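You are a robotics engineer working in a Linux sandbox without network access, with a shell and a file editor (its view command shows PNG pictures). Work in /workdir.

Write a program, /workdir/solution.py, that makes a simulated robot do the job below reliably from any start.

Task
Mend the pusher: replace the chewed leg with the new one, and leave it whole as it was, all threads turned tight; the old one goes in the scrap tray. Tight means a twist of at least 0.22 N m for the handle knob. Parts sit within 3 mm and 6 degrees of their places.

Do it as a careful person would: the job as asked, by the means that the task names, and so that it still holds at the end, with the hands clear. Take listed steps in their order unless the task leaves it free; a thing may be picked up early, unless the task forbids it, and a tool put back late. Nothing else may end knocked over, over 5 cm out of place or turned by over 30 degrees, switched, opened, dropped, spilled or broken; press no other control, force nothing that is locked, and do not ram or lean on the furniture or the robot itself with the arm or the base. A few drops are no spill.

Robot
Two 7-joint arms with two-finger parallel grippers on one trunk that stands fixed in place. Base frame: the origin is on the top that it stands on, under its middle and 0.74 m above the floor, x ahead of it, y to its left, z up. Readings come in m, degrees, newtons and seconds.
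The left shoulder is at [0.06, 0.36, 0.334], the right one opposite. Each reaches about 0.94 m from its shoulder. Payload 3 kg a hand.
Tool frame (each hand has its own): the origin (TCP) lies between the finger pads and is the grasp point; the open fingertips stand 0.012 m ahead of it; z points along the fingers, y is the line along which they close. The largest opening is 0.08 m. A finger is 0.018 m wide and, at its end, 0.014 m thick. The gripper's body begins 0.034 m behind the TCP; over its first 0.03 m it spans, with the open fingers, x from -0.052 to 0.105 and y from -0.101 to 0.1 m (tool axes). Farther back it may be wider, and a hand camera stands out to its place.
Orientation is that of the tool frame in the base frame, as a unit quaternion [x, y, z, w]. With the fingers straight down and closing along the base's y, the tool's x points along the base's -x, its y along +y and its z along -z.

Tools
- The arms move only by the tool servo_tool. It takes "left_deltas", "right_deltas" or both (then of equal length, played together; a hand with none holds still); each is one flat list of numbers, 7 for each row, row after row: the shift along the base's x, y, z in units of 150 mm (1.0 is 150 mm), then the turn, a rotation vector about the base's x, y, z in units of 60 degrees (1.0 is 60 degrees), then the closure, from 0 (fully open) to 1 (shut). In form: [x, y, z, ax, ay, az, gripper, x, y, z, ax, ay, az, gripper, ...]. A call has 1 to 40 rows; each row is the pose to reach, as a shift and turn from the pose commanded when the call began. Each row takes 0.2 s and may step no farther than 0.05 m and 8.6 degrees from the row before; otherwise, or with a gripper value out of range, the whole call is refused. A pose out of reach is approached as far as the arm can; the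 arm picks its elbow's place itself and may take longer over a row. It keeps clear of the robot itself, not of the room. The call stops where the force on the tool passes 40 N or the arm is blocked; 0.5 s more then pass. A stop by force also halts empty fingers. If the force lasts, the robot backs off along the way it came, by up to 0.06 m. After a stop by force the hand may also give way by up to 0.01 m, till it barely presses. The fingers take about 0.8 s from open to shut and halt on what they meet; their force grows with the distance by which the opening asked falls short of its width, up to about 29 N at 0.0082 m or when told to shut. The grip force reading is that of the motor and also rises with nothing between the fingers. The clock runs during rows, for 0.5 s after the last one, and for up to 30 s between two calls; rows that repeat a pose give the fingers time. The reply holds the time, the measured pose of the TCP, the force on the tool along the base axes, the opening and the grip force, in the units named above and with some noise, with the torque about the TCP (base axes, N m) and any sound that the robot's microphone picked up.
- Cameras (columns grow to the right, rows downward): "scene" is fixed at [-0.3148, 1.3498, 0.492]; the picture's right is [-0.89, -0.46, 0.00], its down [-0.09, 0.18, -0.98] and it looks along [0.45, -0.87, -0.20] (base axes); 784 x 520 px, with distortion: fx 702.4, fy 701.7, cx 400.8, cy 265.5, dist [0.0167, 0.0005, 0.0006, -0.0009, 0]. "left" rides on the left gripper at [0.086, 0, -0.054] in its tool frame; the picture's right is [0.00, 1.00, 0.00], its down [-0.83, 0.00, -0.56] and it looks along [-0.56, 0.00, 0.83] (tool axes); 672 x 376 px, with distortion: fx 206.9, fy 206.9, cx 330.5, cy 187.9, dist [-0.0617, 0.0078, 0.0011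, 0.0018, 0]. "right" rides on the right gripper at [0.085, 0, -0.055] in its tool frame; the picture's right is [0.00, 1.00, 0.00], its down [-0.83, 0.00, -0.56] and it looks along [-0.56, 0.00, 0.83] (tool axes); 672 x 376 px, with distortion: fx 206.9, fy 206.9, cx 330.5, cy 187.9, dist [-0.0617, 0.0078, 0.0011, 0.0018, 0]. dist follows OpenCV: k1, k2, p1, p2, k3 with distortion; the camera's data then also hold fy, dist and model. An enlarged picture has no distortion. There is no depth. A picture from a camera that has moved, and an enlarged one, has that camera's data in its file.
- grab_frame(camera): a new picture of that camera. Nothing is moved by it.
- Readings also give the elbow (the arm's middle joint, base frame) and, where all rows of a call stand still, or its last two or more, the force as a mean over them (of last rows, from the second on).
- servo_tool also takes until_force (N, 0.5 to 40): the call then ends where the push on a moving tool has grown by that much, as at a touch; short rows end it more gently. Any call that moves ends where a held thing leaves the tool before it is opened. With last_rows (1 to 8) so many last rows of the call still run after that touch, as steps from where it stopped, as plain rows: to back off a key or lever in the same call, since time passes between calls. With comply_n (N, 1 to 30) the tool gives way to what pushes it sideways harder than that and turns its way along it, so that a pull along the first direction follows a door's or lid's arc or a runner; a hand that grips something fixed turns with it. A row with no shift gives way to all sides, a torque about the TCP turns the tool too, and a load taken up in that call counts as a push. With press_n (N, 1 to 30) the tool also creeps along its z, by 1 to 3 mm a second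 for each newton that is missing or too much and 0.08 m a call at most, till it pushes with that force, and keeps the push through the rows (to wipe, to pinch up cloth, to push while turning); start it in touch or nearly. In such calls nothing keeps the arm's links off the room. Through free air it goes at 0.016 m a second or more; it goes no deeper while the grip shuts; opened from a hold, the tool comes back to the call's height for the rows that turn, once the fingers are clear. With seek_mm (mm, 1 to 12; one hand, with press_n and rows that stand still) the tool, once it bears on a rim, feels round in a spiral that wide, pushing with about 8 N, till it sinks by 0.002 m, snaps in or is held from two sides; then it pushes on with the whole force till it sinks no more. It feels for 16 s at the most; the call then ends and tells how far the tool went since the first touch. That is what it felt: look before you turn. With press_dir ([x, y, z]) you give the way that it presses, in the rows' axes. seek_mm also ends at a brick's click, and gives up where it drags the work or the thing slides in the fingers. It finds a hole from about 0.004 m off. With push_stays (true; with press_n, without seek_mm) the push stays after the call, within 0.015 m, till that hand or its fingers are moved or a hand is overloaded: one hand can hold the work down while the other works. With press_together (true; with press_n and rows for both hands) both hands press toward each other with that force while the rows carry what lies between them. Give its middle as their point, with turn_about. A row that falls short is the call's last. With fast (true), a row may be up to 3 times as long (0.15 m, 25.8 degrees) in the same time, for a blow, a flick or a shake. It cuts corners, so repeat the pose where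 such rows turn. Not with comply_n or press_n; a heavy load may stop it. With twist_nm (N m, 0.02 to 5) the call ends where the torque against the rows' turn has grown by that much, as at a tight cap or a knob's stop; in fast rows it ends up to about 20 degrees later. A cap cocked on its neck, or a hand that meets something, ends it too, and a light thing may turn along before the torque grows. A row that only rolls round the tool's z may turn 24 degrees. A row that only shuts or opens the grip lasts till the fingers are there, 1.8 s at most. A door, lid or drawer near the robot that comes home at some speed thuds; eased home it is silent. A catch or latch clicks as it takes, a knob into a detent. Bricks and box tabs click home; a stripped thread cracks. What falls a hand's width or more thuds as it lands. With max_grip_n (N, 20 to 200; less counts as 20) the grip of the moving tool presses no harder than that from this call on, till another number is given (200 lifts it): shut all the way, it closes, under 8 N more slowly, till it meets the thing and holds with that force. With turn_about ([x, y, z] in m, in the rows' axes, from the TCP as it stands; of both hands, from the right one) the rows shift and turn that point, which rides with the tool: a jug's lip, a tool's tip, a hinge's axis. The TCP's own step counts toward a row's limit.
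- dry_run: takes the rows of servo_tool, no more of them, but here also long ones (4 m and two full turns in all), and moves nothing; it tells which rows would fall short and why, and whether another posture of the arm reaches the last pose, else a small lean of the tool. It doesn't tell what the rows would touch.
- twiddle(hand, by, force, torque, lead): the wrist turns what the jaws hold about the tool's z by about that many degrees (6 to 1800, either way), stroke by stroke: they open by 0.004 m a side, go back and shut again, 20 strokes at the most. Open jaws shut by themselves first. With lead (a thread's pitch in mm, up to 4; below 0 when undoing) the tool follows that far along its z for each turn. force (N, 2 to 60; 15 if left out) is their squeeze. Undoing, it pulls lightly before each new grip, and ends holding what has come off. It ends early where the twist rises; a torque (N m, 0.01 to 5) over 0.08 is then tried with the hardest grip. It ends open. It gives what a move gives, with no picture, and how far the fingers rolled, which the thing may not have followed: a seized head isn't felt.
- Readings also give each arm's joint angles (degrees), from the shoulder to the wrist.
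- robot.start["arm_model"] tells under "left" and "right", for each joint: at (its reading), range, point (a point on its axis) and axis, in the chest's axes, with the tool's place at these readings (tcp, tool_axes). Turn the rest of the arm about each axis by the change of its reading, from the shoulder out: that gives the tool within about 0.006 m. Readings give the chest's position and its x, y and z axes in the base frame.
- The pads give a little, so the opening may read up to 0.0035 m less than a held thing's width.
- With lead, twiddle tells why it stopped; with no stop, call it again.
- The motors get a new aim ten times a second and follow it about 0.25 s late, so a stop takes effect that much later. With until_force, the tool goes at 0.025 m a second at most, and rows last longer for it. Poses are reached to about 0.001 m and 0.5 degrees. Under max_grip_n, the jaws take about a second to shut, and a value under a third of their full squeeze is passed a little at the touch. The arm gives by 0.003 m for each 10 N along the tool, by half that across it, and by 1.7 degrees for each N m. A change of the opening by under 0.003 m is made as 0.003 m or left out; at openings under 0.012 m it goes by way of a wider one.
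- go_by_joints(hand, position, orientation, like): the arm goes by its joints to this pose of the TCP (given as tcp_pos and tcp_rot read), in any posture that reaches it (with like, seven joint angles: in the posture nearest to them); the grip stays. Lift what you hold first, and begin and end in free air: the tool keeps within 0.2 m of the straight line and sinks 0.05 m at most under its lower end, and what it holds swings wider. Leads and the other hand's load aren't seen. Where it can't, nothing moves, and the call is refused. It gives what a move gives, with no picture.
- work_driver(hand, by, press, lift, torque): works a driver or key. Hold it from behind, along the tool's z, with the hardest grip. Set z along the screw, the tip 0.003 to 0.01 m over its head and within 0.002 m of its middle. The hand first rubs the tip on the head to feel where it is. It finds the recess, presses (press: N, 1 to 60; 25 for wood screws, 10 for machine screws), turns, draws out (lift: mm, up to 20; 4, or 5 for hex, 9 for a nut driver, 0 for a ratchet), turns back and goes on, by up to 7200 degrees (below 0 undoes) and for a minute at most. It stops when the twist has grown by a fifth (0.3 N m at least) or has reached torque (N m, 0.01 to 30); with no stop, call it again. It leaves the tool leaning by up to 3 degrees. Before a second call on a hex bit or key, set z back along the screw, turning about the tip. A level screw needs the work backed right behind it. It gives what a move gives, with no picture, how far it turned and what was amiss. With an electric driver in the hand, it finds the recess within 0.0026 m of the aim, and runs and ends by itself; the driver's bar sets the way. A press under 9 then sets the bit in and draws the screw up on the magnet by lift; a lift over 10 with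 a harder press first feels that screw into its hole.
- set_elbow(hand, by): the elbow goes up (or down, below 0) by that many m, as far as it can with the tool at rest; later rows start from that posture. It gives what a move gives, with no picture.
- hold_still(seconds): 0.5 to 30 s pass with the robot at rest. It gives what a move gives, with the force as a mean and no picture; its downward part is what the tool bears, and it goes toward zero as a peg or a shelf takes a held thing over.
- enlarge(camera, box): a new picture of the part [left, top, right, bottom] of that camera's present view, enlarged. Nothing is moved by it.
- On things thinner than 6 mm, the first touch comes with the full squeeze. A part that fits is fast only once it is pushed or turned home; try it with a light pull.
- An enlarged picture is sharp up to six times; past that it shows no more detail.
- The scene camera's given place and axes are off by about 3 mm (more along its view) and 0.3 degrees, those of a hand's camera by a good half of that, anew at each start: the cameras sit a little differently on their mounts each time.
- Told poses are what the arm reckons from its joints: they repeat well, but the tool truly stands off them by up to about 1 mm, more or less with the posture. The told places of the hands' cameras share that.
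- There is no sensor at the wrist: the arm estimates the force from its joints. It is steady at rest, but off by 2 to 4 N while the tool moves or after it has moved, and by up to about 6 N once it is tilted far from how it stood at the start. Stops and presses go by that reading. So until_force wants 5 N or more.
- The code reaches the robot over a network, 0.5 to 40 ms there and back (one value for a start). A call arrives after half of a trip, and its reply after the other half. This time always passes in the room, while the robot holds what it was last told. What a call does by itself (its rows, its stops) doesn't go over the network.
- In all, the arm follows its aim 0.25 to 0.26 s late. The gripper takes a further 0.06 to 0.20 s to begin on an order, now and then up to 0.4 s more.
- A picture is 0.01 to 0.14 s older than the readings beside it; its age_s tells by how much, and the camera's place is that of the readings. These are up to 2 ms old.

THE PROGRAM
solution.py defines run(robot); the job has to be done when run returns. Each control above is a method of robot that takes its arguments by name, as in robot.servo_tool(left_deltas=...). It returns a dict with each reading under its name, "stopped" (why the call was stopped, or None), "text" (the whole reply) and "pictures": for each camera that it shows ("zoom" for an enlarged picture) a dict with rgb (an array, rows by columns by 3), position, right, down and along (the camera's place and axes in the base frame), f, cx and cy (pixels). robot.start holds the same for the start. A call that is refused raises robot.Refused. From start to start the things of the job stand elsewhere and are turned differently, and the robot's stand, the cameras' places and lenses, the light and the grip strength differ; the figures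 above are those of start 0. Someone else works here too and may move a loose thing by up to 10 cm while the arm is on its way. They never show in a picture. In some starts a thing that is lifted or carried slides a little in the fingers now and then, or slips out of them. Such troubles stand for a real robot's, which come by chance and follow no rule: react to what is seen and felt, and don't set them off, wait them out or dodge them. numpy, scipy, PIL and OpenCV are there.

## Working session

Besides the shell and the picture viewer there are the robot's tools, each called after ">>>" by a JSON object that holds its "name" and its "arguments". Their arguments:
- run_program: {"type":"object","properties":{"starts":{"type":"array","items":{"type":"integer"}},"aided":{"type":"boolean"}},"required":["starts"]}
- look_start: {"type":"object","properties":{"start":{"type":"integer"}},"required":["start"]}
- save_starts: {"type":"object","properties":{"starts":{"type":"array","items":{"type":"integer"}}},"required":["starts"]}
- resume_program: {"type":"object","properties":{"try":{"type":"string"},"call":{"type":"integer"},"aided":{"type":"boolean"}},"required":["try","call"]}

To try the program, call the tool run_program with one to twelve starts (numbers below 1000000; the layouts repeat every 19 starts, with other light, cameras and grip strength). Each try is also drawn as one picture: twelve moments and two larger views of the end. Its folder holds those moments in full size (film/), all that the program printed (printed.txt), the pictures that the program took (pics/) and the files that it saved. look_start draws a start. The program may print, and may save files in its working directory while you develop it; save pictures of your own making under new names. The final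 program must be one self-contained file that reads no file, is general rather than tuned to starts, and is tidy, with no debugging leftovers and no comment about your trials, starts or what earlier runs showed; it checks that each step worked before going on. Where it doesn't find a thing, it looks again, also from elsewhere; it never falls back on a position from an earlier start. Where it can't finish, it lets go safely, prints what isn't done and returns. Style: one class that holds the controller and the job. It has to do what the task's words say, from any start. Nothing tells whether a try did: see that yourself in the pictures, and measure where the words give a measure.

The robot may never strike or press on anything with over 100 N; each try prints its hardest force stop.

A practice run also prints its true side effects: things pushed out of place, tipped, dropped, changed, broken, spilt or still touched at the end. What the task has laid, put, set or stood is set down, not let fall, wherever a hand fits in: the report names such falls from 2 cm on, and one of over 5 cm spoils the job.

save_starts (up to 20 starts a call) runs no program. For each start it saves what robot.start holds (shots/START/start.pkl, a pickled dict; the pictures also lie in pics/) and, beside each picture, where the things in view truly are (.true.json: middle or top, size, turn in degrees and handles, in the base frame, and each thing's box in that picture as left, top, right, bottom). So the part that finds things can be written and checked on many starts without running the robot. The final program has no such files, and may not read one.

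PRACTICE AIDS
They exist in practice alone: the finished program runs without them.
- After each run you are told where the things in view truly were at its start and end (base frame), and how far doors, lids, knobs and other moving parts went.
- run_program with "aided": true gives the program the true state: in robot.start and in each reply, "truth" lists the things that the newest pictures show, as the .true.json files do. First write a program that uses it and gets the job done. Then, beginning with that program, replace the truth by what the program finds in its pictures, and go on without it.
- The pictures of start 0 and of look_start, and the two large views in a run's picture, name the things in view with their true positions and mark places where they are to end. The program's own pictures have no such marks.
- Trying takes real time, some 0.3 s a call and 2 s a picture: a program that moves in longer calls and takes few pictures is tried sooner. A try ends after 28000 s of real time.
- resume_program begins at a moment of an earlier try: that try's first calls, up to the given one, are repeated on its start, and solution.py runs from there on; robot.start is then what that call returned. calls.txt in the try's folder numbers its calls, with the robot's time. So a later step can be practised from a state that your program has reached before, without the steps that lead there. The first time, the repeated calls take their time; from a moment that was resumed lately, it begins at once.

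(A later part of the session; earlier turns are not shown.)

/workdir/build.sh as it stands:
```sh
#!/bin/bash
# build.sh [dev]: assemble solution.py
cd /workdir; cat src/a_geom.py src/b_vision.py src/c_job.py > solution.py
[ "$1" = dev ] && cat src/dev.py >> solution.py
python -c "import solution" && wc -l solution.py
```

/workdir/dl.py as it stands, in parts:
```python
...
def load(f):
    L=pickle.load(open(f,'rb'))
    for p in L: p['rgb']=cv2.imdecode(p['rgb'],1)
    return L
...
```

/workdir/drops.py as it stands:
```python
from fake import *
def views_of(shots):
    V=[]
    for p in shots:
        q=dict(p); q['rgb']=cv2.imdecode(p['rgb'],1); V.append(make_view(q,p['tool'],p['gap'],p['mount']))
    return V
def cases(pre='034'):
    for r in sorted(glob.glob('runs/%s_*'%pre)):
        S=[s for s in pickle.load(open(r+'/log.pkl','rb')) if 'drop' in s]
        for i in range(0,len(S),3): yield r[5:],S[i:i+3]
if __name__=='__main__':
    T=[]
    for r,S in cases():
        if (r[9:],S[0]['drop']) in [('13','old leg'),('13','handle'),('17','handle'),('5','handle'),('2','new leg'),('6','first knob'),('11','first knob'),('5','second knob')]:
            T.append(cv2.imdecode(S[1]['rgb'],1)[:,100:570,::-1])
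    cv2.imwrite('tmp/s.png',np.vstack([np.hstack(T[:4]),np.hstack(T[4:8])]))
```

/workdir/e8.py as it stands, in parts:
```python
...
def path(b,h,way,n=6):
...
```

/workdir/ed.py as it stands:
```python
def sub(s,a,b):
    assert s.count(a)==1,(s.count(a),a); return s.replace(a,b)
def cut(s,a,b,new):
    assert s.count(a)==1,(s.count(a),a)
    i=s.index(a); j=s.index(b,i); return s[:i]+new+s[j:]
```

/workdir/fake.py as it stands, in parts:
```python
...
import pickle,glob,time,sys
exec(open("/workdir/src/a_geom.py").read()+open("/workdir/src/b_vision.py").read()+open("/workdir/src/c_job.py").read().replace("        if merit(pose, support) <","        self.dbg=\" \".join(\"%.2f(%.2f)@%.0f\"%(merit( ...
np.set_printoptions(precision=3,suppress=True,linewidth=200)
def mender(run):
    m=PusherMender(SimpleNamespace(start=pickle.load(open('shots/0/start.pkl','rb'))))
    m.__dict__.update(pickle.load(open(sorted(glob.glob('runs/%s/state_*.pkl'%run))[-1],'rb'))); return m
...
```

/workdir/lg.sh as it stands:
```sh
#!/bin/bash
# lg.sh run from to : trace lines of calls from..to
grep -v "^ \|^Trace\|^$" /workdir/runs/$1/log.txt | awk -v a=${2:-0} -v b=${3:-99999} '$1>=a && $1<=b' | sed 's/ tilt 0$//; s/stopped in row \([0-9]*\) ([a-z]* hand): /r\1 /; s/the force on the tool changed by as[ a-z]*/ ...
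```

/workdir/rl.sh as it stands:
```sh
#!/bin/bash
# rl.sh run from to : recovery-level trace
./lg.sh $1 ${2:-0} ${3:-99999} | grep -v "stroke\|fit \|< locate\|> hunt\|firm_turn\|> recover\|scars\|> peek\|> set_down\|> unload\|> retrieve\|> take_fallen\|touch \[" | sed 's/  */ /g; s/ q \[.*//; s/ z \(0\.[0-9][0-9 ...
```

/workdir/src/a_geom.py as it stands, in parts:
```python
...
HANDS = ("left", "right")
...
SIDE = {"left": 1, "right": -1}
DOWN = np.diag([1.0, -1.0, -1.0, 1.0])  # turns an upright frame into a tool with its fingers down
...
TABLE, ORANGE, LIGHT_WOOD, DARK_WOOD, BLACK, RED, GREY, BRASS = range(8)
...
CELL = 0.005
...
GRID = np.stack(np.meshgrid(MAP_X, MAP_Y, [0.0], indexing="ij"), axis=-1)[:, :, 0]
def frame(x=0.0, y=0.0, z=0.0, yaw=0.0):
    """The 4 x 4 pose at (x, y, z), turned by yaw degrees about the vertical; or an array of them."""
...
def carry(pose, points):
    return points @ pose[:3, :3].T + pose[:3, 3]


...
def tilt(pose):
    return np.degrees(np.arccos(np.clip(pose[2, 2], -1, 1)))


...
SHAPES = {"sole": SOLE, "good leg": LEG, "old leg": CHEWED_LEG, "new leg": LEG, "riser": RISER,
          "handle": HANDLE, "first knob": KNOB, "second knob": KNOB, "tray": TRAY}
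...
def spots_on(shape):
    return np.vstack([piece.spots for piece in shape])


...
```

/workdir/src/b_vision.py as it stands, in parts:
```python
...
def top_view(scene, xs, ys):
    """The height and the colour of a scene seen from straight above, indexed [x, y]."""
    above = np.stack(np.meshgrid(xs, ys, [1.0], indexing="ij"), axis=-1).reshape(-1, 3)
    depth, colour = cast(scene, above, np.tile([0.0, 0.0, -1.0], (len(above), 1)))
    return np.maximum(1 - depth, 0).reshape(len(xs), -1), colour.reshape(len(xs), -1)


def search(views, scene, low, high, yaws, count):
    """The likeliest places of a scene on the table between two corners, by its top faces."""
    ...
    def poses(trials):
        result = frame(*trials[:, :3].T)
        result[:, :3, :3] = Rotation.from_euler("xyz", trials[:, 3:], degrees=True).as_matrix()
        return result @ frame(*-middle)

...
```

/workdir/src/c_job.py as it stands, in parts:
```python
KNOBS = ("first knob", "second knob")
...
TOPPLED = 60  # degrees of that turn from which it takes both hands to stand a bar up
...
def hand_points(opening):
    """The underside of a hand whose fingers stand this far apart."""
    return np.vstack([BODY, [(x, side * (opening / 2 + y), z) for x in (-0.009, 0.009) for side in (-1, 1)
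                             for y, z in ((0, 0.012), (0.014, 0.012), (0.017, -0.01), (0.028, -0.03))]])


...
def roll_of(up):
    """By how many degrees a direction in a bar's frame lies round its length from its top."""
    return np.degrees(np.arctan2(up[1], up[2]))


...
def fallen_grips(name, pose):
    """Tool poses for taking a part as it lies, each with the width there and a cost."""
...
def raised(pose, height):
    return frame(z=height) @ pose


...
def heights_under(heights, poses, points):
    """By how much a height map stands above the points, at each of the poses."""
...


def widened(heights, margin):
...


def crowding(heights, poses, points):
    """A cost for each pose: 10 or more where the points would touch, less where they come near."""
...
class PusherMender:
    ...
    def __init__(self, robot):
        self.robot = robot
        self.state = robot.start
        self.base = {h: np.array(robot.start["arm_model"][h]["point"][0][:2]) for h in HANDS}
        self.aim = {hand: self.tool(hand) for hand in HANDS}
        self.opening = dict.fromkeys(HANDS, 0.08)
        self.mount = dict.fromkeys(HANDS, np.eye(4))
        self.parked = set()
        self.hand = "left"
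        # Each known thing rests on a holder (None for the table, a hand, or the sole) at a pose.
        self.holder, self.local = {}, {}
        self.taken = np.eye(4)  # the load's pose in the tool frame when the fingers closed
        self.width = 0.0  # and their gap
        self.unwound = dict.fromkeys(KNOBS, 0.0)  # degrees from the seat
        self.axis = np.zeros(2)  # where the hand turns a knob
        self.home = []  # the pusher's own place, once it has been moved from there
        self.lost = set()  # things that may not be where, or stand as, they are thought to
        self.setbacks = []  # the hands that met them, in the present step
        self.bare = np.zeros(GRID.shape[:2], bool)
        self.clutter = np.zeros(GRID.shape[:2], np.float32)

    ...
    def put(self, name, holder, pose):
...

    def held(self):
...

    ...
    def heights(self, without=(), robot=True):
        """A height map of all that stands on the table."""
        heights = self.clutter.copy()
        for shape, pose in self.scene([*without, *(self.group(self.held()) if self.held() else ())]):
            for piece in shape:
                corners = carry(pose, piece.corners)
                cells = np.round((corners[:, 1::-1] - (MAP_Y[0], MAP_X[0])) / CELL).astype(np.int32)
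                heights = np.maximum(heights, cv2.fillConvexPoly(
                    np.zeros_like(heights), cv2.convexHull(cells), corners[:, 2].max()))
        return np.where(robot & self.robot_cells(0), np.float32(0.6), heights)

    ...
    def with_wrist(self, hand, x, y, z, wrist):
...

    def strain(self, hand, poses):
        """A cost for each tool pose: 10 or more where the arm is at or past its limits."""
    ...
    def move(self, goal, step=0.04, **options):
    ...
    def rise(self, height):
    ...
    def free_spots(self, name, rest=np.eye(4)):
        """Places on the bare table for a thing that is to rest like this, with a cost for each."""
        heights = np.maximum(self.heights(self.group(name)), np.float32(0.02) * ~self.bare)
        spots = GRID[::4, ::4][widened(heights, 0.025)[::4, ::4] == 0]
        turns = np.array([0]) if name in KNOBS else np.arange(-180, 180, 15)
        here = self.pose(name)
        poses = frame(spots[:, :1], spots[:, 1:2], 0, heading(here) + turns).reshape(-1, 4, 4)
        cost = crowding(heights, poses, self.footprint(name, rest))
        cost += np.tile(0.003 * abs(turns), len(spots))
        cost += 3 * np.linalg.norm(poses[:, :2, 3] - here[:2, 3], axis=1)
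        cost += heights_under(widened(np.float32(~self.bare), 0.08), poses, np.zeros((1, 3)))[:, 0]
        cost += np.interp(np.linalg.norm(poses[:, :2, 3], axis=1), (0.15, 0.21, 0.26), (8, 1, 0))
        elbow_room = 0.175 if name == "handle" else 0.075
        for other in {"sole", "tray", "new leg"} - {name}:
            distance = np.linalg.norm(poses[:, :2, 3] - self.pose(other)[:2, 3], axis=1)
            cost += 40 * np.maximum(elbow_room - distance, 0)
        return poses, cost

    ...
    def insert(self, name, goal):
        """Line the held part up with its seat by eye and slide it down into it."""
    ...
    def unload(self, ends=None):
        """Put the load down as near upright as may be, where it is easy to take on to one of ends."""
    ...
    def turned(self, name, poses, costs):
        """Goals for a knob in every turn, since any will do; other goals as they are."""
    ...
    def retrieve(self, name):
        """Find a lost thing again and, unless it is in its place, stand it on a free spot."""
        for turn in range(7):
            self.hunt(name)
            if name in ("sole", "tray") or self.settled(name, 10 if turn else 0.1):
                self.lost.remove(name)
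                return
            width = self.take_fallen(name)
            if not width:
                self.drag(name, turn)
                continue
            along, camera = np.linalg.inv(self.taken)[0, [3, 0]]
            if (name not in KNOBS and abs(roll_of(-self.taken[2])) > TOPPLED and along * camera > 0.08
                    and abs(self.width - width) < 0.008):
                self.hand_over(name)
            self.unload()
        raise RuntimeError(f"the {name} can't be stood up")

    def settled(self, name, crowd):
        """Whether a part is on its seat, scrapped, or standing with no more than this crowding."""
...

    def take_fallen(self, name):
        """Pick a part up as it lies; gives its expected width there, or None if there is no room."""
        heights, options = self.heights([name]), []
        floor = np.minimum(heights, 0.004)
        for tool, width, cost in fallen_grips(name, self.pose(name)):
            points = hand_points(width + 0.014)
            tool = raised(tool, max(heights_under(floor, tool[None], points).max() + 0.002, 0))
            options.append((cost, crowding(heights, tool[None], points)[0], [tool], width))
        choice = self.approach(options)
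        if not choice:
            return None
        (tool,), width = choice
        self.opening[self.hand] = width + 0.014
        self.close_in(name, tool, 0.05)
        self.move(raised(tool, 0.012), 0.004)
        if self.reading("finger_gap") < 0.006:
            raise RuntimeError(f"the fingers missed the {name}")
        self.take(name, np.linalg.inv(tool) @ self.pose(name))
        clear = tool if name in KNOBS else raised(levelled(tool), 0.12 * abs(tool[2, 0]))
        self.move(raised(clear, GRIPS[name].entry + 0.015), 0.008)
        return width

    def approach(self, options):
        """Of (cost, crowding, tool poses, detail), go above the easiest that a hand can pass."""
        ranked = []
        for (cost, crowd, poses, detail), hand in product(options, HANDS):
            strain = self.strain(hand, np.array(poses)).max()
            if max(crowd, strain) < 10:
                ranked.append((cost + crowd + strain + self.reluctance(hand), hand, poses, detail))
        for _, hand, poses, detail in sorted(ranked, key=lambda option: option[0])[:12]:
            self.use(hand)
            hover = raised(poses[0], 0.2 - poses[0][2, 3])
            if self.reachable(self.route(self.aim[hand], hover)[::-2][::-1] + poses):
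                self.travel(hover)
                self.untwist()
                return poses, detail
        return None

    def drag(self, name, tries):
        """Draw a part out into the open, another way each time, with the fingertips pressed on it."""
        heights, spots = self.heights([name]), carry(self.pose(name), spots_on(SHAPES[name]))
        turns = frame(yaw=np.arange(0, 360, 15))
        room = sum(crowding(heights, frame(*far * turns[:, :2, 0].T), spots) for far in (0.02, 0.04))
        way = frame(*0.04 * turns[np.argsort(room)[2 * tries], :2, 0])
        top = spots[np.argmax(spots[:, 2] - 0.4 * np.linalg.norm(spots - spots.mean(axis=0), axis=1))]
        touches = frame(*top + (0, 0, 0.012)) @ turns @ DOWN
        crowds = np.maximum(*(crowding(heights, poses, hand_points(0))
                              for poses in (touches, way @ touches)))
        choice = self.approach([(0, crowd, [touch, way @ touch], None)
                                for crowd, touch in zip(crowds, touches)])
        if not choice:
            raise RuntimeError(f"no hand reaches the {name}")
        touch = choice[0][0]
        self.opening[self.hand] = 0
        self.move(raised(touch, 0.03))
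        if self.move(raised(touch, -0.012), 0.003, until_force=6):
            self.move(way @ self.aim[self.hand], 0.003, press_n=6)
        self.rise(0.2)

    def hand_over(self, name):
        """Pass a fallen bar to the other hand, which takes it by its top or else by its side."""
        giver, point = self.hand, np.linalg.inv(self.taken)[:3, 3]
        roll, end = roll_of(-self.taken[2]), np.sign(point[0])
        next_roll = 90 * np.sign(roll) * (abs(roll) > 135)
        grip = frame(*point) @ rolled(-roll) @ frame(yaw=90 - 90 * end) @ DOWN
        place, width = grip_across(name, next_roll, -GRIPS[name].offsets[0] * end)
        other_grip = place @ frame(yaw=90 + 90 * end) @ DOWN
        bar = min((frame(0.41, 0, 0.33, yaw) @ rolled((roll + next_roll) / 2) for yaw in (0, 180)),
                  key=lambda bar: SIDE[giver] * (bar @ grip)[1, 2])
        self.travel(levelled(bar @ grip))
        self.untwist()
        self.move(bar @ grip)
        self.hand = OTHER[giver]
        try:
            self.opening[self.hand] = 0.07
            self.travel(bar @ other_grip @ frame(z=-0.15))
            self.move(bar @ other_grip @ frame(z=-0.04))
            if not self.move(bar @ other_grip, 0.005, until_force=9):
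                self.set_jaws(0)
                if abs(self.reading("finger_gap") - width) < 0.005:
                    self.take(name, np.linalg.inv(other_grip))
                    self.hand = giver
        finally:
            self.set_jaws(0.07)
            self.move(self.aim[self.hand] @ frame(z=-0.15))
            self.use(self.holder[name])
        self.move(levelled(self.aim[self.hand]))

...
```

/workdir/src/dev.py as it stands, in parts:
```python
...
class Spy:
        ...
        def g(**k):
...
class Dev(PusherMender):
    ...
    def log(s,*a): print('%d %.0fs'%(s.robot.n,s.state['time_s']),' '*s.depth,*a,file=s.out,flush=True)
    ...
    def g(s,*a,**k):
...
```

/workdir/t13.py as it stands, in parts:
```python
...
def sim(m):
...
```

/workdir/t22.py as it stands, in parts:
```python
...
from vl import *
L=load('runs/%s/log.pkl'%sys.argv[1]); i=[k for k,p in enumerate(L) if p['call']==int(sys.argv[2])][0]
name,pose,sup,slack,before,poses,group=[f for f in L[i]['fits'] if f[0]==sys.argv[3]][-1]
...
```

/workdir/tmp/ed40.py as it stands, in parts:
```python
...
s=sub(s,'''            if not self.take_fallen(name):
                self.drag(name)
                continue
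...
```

```bash
cd /workdir && cat > tmp/ed42.py <<'EOF'
import sys; sys.path.insert(0,'/workdir')
from ed import *
s=open('src/c_job.py').read()
s=sub(s,'''                heights = np.maximum(heights, cv2.fillConvexPoly(
                    np.zeros_like(heights), cv2.convexHull(cells), corners[:, 2].max()))
''','''                layer = cv2.fillConvexPoly(np.zeros_like(heights), cv2.convexHull(cells), corners[:, 2].max())
                # The thin studs are widened, lest they pass between the points that stand for a hand.
                heights = np.maximum(heights, widened(layer, 0.008 * (piece.colour == GREY)))
''')
s=sub(s,'''        self.bare = np.zeros(GRID.shape[:2], bool)
''','''        self.chance = np.random.default_rng(0)
        self.bare = np.zeros(GRID.shape[:2], bool)
''')
s=sub(s,'self.drag(name, turn)','self.drag(name)')
s=cut(s,'''    def take_fallen(self, name):''','''        if not choice:
            return None
''','''    def takes(self, name, heights):
        """The ways to take a part as it lies: cost, tool pose, width and the hand's underside."""
        for tool, width, cost in fallen_grips(name, self.pose(name)):
            points = hand_points(width + 0.014)
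            lift = heights_under(np.minimum(heights, 0.004), tool[None], points).max() + 0.002
            yield cost, raised(tool, max(lift, 0)), width, points

    def take_fallen(self, name):
        """Pick a part up as it lies; gives its expected width there, or None if there is no room."""
        heights = self.heights([name])
        choice = self.approach([(cost, crowding(heights, tool[None], points)[0], [tool], width)
                                for cost, tool, width, points in self.takes(name, heights)])
''')
s=sub(s,'''        """Of (cost, crowding, tool poses, detail), go above the easiest that a hand can pass."""
''','''        """Of (cost, crowding, tool poses, detail), go above the easiest that a hand can pass.

        With each setback the choice is left more to chance, so that a bad one is not repeated.
        """
''')
s=sub(s,'''                ranked.append((cost + crowd''','''                cost += self.chance.uniform(0, 1.5 * len(self.setbacks) - 1)
                ranked.append((cost + crowd''')
s=cut(s,'''    def drag(self, name, tries):''','''    def hand_over''','''    def ways_out(self, name, heights):
        """The best few shifts along the table after which a part can be taken, with their costs."""
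        pose, angles = self.pose(name), np.radians(np.arange(0, 360, 15))
        steps = np.multiply.outer(np.arange(0.015, 0.151, 0.015), [np.cos(angles), np.sin(angles)])
        ways = frame(steps[:, 0], steps[:, 1]).reshape(-1, 4, 4)
        ground = np.maximum(heights, np.float32(0.02) * ~self.bare)
        hits = (heights_under(ground, ways @ pose, spots_on(SHAPES[name])) > 0.003).mean(axis=1)
        costs = 20 * np.linalg.norm(ways[:, :2, 3], axis=1)
        costs += 300 * hits.reshape(len(steps), -1).cumsum(axis=0).ravel()
        costs += np.min([cost + crowding(heights, ways @ tool, points) + self.strain(hand, ways @ tool)
                         for cost, tool, _, points in self.takes(name, heights) for hand in HANDS], axis=0)
        return [(costs[i], ways[i]) for i in np.argsort(costs)[:20]]

    def drag(self, name):
        """Draw a part out into the open, with the shut fingertips pressed onto it."""
        pose, heights, span = self.pose(name), self.heights([name]), np.arange(-0.05, 0.051, CELL)
        xs, ys = carry(pose, spots_on(SHAPES[name])).mean(axis=0)[:2, None] + span
        relief = top_view([(SHAPES[name], pose)], xs, ys)[0]
        i, j = np.unravel_index(np.argmax(relief - 0.4 * np.hypot(span[:, None], span)), relief.shape)
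        touches, options = frame(xs[i], ys[j], relief[i, j] + 0.012, np.arange(0, 360, 15)) @ DOWN, []
        for cost, way in self.ways_out(name, heights):
            crowds = np.max([crowding(heights, frame(*share * way[:2, 3]) @ touches, hand_points(0))
                             for share in np.linspace(0, 1, 5)], axis=0)
            options += [(cost, crowd, [touch, way @ touch], way) for crowd, touch in zip(crowds, touches)]
        choice = self.approach(options)
        if not choice:
            raise RuntimeError(f"no hand reaches the {name}")
        (touch, _), way = choice
        self.opening[self.hand] = 0
        self.move(raised(touch, 0.03))
        if self.move(raised(touch, -0.016), 0.003, until_force=6):
            self.move(way @ self.aim[self.hand], 0.004, press_n=6)
            self.put(name, None, way @ pose)
        self.rise(0.2)

''')
open('src/c_job.py','w').write(s)
EOF
python tmp/ed42.py && ./build.sh dev; cat t13.py | head -30; cat fake.py | head -50
```

```text
1851 solution.py
# offline smoke test of the retrieval planners with a yes-man robot
from drops import *
class Yes:
    Refused=KeyError
    def __init__(s,m): s.m=m
    def dry_run(s,**k): return {'text':''}
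def sim(m):
    def servo(poses,openings=None,**o):
        h=m.hand; m.parked.discard(h); a=[m.aim[h]]+poses
        st=max(np.degrees(np.linalg.norm(offset(p,q)[3:])) for p,q in zip(a,a[1:])); sh=max(np.linalg.norm(offset(p,q)[:3]) for p,q in zip(a,a[1:]))
        assert st<8.6 and sh<0.05,(st,sh)
        m.deltas(poses,[0]*len(poses))
        m.aim[h]=poses[-1]; m.state=dict(m.state); m.state[h+'_tcp_pos']=poses[-1][:3,3]; m.state[h+'_tcp_rot']=Rotation.from_matrix(poses[-1][:3,:3]).as_quat()
        m.state[h+'_joint angles']=[0]*7; m.state[h+'_finger_gap']=GRIPS[m.nm].width
        if openings: m.opening[h]=openings[-1]
        return False
    m.servo=servo; m.robot=Yes(m)
O={(r,n):p for r,n,p in pickle.load(open('tmp/t7.pkl','rb'))}
for r,S in cases():
    n=S[0]['drop']
    if (r,n) not in O: continue
    m=mender(r); P=S[0]['poses']; m.nm=n; m.width=0; m.lost={n}; m.holder=dict.fromkeys(P); m.local=dict(P); m.local[n]=O[r,n]; sim(m); t0=time.time(); out=''
    for o in P:
        if o not in ('sole','good leg','tray',n): m.local[o]=frame(0.7,0.7)
    if m.settled(n,0.1): print(r,n,'settled',m.holder[n]); continue
    t=tilt(m.pose(n))
    if m.take_fallen(n):
        along,camera=np.linalg.inv(m.taken)[0,[3,0]]; out='took %.3f %.0f'%(along,camera)
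        if n not in KNOBS and toppled(roll_of(-m.taken[2])) and along*camera>0.08: m.hand_over(n); out+=' handed'
        m.unload(); out+=' -> tilt %.0f z %.0f'%(tilt(m.pose(n)),m.pose(n)[2,3]*1000)
# offline mender with a saved state
import os; os.environ['OMP_NUM_THREADS']='1'; os.environ['OPENBLAS_NUM_THREADS']='1'
import pickle,glob,time,sys
exec(open("/workdir/src/a_geom.py").read()+open("/workdir/src/b_vision.py").read()+open("/workdir/src/c_job.py").read().replace("        if merit(pose, support) <","        self.dbg=\" \".join(\"%.2f(%.2f)@%.0f\"%(merit(*f),f[1],tilt(f[0])) for f in sorted(fits,key=lambda f:-merit(*f))[:4]); self.fits=fits\n        if merit(pose, support) <"))
np.set_printoptions(precision=3,suppress=True,linewidth=200)
def mender(run):
    m=PusherMender(SimpleNamespace(start=pickle.load(open('shots/0/start.pkl','rb'))))
    m.__dict__.update(pickle.load(open(sorted(glob.glob('runs/%s/state_*.pkl'%run))[-1],'rb'))); return m
def draw(m,paths,load=None,grip=None,k=4):
    h=m.heights(m.group(load) if load else ()); im=cv2.applyColorMap(np.uint8(np.clip(h/0.13,0,1)*255),cv2.COLORMAP_BONE); im[(h==0)&m.bare]=(40,60,40)
    im=cv2.resize(im,None,fx=k,fy=k,interpolation=cv2.INTER_NEAREST)
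    P=lambda p:(int(((p[1]-MAP_Y[0])/CELL+.5)*k),int(((p[0]-MAP_X[0])/CELL+.5)*k))
    for poses in paths:
        for p in poses:
            cv2.circle(im,P(p[:3,3]),2,(0,255,255),-1)
            if load:
                q=p@np.linalg.inv(grip); c=int(np.clip(q[2,3]/0.1,0,1)*255)
                cv2.line(im,*[P(x) for x in carry(q,np.array([(-.11,0,0),(.11,0,0)]))],(255-c,80,c),1)
    return im[::-1,::-1][20*k:-10*k,50*k:-60*k]
```

```bash
cd /workdir && cat > t14.py <<'EOF'
# t14.py RUN N [name]: offline multi-pass retrieval planner on the first N located poses
exec(open('t13.py').read().split("O={")[0].replace("return False","return 'until_force' in o and m.opening[h]==0 and not m.held()"))
r=sys.argv[1]; S=[s for s in pickle.load(open('runs/%s/log.pkl'%r,'rb')) if 'located' in s and s['located'][2] and (len(sys.argv)<4 or sys.argv[3] in s['located'][0])]
for s in S[:int(sys.argv[2])]:
    n,p,ok=s['located']; m=mender(r); P=s['poses']; m.nm=n; m.width=0; m.lost={n}; m.holder=dict.fromkeys(P); m.local=dict(P); m.local[n]=p; sim(m); m.setbacks=['left']
    for o,h in s['holder'].items():
        if h=='sole' and o!=n: m.put(o,'sole',P[o])
    m.aim={h:m.with_wrist(h,0.28,SIDE[h]*0.79,0.4,-45) for h in HANDS}; m.parked=set(HANDS)
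    lean=lambda t:np.degrees(np.arcsin(t[2,0])); t0=time.time()
    print(s['call'],n,'tilt %.0f'%tilt(p),end=' ')
    for k in range(5):
        if m.settled(n,10 if k else 0.1) or k and tilt(m.pose(n))<22: break
        if not m.take_fallen(n):
            a=m.pose(n)
            try: m.drag(n)
            except RuntimeError as e: print(e,end=' '); break
            print('| drag',m.hand[0],np.round(1000*(m.pose(n)-a)[:2,3]@m.pose('sole')[:2,:2]),end=' '); continue
        t=m.aim[m.hand]; print('|',m.hand[0],'%.0f'%lean(t),end=' ')
        along,camera=np.linalg.inv(m.taken)[0,[3,0]]
        if n not in KNOBS and abs(roll_of(-m.taken[2]))>TOPPLED and along*camera>0.08: m.hand_over(n); print('handed',end=' ')
        m.unload(); print('-> tilt %.0f'%(tilt(m.pose(n))),m.pose(n)[:2,3],end=' ')
    print('%.0fs'%(time.time()-t0))
EOF
python t14.py 041_start44 2 "new leg"; python t14.py 041_start45 2 leg; python t14.py 041_start46 8 leg;  python t14.py 041_start49 6 leg; python t14.py 038_start20 3 handle
```

```text
374 new leg tilt 90 | drag r [15.  3.] | drag r [15. -1.] | drag r [-15.   1.] | drag r [15. -1.] | drag r [-15.   1.] 3s
391 new leg tilt 90 | drag r [-14.   5.] | drag r [-15.  -2.] | drag r [15.  2.] | drag r [-15.  -2.] | drag r [15.  2.] 3s
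312 old leg tilt 90 | drag l [ 26. -14.] | r 0 handed -> tilt 0 [ 0.32 -0.1 ] 3s
328 old leg tilt 90 | l 0 -> tilt 90 [0.24 0.08] | r 0 handed -> tilt 0 [ 0.32 -0.1 ] 4s
311 old leg tilt 68 no hand reaches the old leg 0s
323 old leg tilt 62 | r 0 -> tilt 62 [ 0.54 -0.36] | r 0 handed -> tilt 0 [0.4 0.2] 4s
339 old leg tilt 71 | drag r [-25. -17.] | r 0 handed -> tilt 0 [0.48 0.32] 3s
355 old leg tilt 93 | r 0 -> tilt 93 [0.5  0.24] | r 0 handed -> tilt 0 [0.46 0.28] 4s
379 old leg tilt 90 | l 0 handed -> tilt 0 [ 0.48 -0.4 ] 2s
417 old leg tilt 0 0s
466 new leg tilt 124 | l 0 handed -> tilt 0 [ 0.48 -0.4 ] 2s
485 new leg tilt 90 | drag l [  4. -60.] | l 0 handed -> tilt 0 [ 0.48 -0.4 ] 2s
352 old leg tilt 90 | r 0 -> tilt 90 [ 0.22 -0.04] | l 0 handed -> tilt 0 [0.38 0.  ] 4s
368 old leg tilt 90 | r 0 -> tilt 90 [ 0.38 -0.38] | r 0 handed -> tilt 0 [ 0.2  -0.06] 4s
392 old leg tilt 90 | r 0 handed -> tilt 0 [ 0.2  -0.06] 2s
431 old leg tilt 0 | l 0 -> tilt 0 [ 0.2  -0.06] 1s
477 new leg tilt 57 | l 0 -> tilt 57 [ 0.24 -0.16] | l 0 -> tilt 57 [ 0.26 -0.1 ] | l 0 -> tilt 57 [ 0.26 -0.1 ] | l 0 -> tilt 57 [ 0.26 -0.1 ] | l 0 -> tilt 57 [ 0.26 -0.1 ] 11s
495 new leg tilt 57 | l 0 -> tilt 57 [ 0.3  -0.16] | l 0 -> tilt 57 [ 0.26 -0.1 ] | l 0 -> tilt 57 [ 0.26 -0.1 ] | l 0 -> tilt 57 [ 0.26 -0.1 ] | l 0 -> tilt 57 [ 0.26 -0.1 ] 11s
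333 handle tilt 0 0s
502 handle tilt 49 | drag l [13.  7.] | drag l [66. 35.] | l 0 -> tilt 49 [ 0.18 -0.1 ] | l 0 -> tilt 49 [ 0.16 -0.14] | l 0 -> tilt 49 [ 0.16 -0.14] 8s
517 handle tilt 49 | drag l [13.  7.] | drag l [13.  7.] | drag l [67. 35.] | r 0 -> tilt 49 [ 0.46 -0.32] | r 0 -> tilt 49 [ 0.46 -0.32] 7s
```

```bash
cd /workdir && for s in 49 39; do echo "== $s"; a=$(grep -m1 "DROP.*leg" runs/041_start$s/log.txt | cut -d' ' -f1); ./rl.sh 041_start$s $a 600 | grep -v "choose\|> pick\|> assemble\|> scrap\|< lower\|settled\|riser\|handle\|knob" | head -32; done
```

```text
== 49
339 503s DROP old leg z 81
340 504s SETBACK the old leg slipped out of the fingers
352 518s located old leg True at [154. 260. 11.] yaw 36 tilt 90 err 0.8 0.4 0.1 -0.2 tilt 90
352 518s > drag old leg r
368 558s located old leg True at [170. 294. 11.] yaw 44 tilt 90 err 0.4 0.4 0.1 0.3 tilt 90
374 582s < close_in old leg None gap 0.0426 39.9 z0.020
392 606s located old leg True at [314. 301. 11.] yaw 134 tilt 90 err 0.2 0.3 -0.8 -0.1 tilt 90
399 635s < close_in old leg None gap 0.0427 40.1 z0.021
401 637s > hand_over old leg r
431 699s located old leg True at [184. -26. 21.] yaw 127 tilt 0 err 0.0 0.3 -0.0 -0.3
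439 725s < close_in old leg None gap 0.0125 39.8 z0.044
459 745s < close_in new leg None gap 0.0125 39.4 z0.044
462 746s > insert new leg l
464 750s DROP new leg z 76
465 751s SETBACK the new leg slipped out of the fingers
477 764s located new leg True at [97. 55. 38.] yaw 14 tilt 57 err -0.6 -1.2 -0.9 0.4 tilt 57
482 785s SETBACK the fingers landed on the new leg
495 808s located new leg True at [97. 62. 34.] yaw 11 tilt 57 err -0.0 -0.9 -0.8 0.1 tilt 58
501 835s SETBACK the fingers landed on the new leg
512 846s located new leg True at [98. 63. 33.] yaw 10 tilt 56 err -0.5 0.2 -0.5 -0.0 tilt 57
517 869s SETBACK the fingers landed on the new leg
528 881s located new leg True at [99. 59. 11.] yaw 4 tilt 90 err -0.1 -0.5 -0.4 0.2 tilt 90
534 901s < close_in new leg None gap 0.0426 40.0 z0.013
536 904s > hand_over new leg r
567 965s located new leg True at [169. 72. 21.] yaw 8 tilt 0 err -0.9 -0.0 -0.2 -0.3
575 987s < close_in new leg None gap 0.0125 40.2 z0.043
578 988s > insert new leg l
== 39
317 479s DROP old leg z 70
318 480s SETBACK the old leg slipped out of the fingers
331 495s located old leg True at [141. 131. 43.] yaw -127 tilt 93 err 0.9 11.2 -0.8 -0.6 tilt 90
337 517s < close_in old leg None gap 0.0427 30.8 z0.045
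339 520s > hand_over old leg r
369 578s located old leg True at [209. 64. 21.] yaw 179 tilt 180 err -0.8 0.6 1.1 0.1 tilt 180
376 604s < close_in old leg None gap 0.0128 31.3 z0.042
378 606s > hand_over old leg l
411 678s located old leg True at [231. 24. 12.] yaw -137 tilt 90 err -0.5 0.7 -0.0 -0.1 tilt 90
417 706s SETBACK the fingers landed on the old leg
428 717s located old leg True at [257. 9. 12.] yaw -136 tilt 90 err 0.1 0.6 0.4 0.4 tilt 90
434 744s < close_in old leg None gap 0.0427 31.1 z0.020
436 747s > hand_over old leg l
466 811s located old leg True at [112. 76. 21.] yaw -62 tilt 0 err 0.9 -0.4 -1.2 -0.3
476 842s < close_in old leg None gap 0.0128 30.5 z0.043
496 863s < close_in new leg None gap 0.0128 31.2 z0.041
515 891s < close_in new leg None gap 0.0126 30.7 z0.043
518 892s > insert new leg r
```

```bash
cd /workdir && cat > tmp/ed43.py <<'EOF'
import sys; sys.path.insert(0,'/workdir')
from ed import *
s=open('src/c_job.py').read()
s=sub(s,'''        for other in {"sole", "tray", "new leg"} - {name}:
            distance = np.linalg.norm(poses[:, :2, 3] - self.pose(other)[:2, 3], axis=1)
            cost += 40 * np.maximum(elbow_room - distance, 0)
''','''        keep_off = [(self.pose(other), elbow_room) for other in {"sole", "tray", "new leg"} - {name}]
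        # A leg that slips at its seat falls beside it, and the hand needs room to take it there.
        for pose, radius in keep_off + [(self.pose("sole") @ frame(y=-0.08), 0.07)]:
            cost += 40 * np.maximum(radius - np.linalg.norm(poses[:, :2, 3] - pose[:2, 3], axis=1), 0)
''')
open('src/c_job.py','w').write(s)
EOF
python tmp/ed43.py; cat > t23.py <<'EOF'
# t23.py GLOB: per tighten, the last strokes as u:turned(*=resisted)/seen yaw
import glob,re,sys
for f in sorted(sum([glob.glob('runs/%s*/log.txt'%a) for a in sys.argv[1:]],[])):
    cur=None; out=[]
    for l in open(f):
        if '> tighten' in l: cur=[]; out.append(cur)
        elif '> unscrew' in l: cur=None
        m=re.search(r'< stroke \w+ knob u (\S+) rise (\S+) \(\S+\) yaw (\S+) turned (\S+) (\w+)',l)
        if m and cur is not None: cur.append(m.groups())
    print(f[5:-8].ljust(12),' | '.join('u%s '%c[-1][0]+' '.join('%s%s'%(-int(g[3]),'*'*(g[4]=='True')) for g in c[-5:])+' y'+','.join('%d'%(-((float(b[2])-float(a[2])+18)%72-18 if 0 else (float(b[2])-float(a[2])+62)%72-62)) for a,b in zip(c[-3:],c[-2:])) for c in out if len(c)>4))
EOF
python t23.py 040 041
```

```text
040_start1   u-20 108 72 58* 4* 2* y59,8 | u-32 108 72 70* 6* 1* y-1,6
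040_start10  u-26 108 72 57* 6* 2* y56,6 | u-31 72 72 5* 1* 1* y7,3
040_start14  u-25 72 51* 9* 11* 1* y10,11 | u-32 72 71 3* 2* 3* y6,0
040_start15  u-37 108 72 56* 15* 1* y55,16 | u-31 72 54* 15* 4* 2* y14,7
040_start18  u-28 107 72 61* 2* 6* y61,4 | u-30 72 71 1* 3* 0* y3,6
040_start4   u-26 106 72 53* 10* 7* y53,7 | u-35 108 72 64* 3* 1* y62,4
040_start5   u-20 108 72 61* 4* 7* y61,8 | u-27 106 72 55* 10* 1* y52,9
040_start9   u-18 72 72 50* 10* 1* y49,11 | u-32 108 72 68* 2* 1* y-3,2
041_start39  u-30 108 72 59* 6* 1* y59,5 | u-31 107 72 69* 6* 2* y-2,6
041_start40  u-29 108 72 70* 2* 1* y-3,4
041_start41  u-39 72 71 5* 2* 1* y3,2 | u-21 72 71 2* 2* 2* y4,5
041_start43  u-27 72 72 20* 2* 1* y18,5 | u-29 72 71 7* 2* 1* y8,3
041_start44  
041_start45  
041_start46  u-35 108 72 68* 4* 1* y-5,2 | u-36 71 7* 4* 6* 1* y4,8
041_start49  u-28 107 72 50* 6* 1* y49,8 | u-33 72 71 5* 1* 1* y7,2
```

```bash
cd /workdir && ./build.sh dev && cat tmp/e16.py >> solution.py && python -c "import solution"
```

```text
1852 solution.py
```

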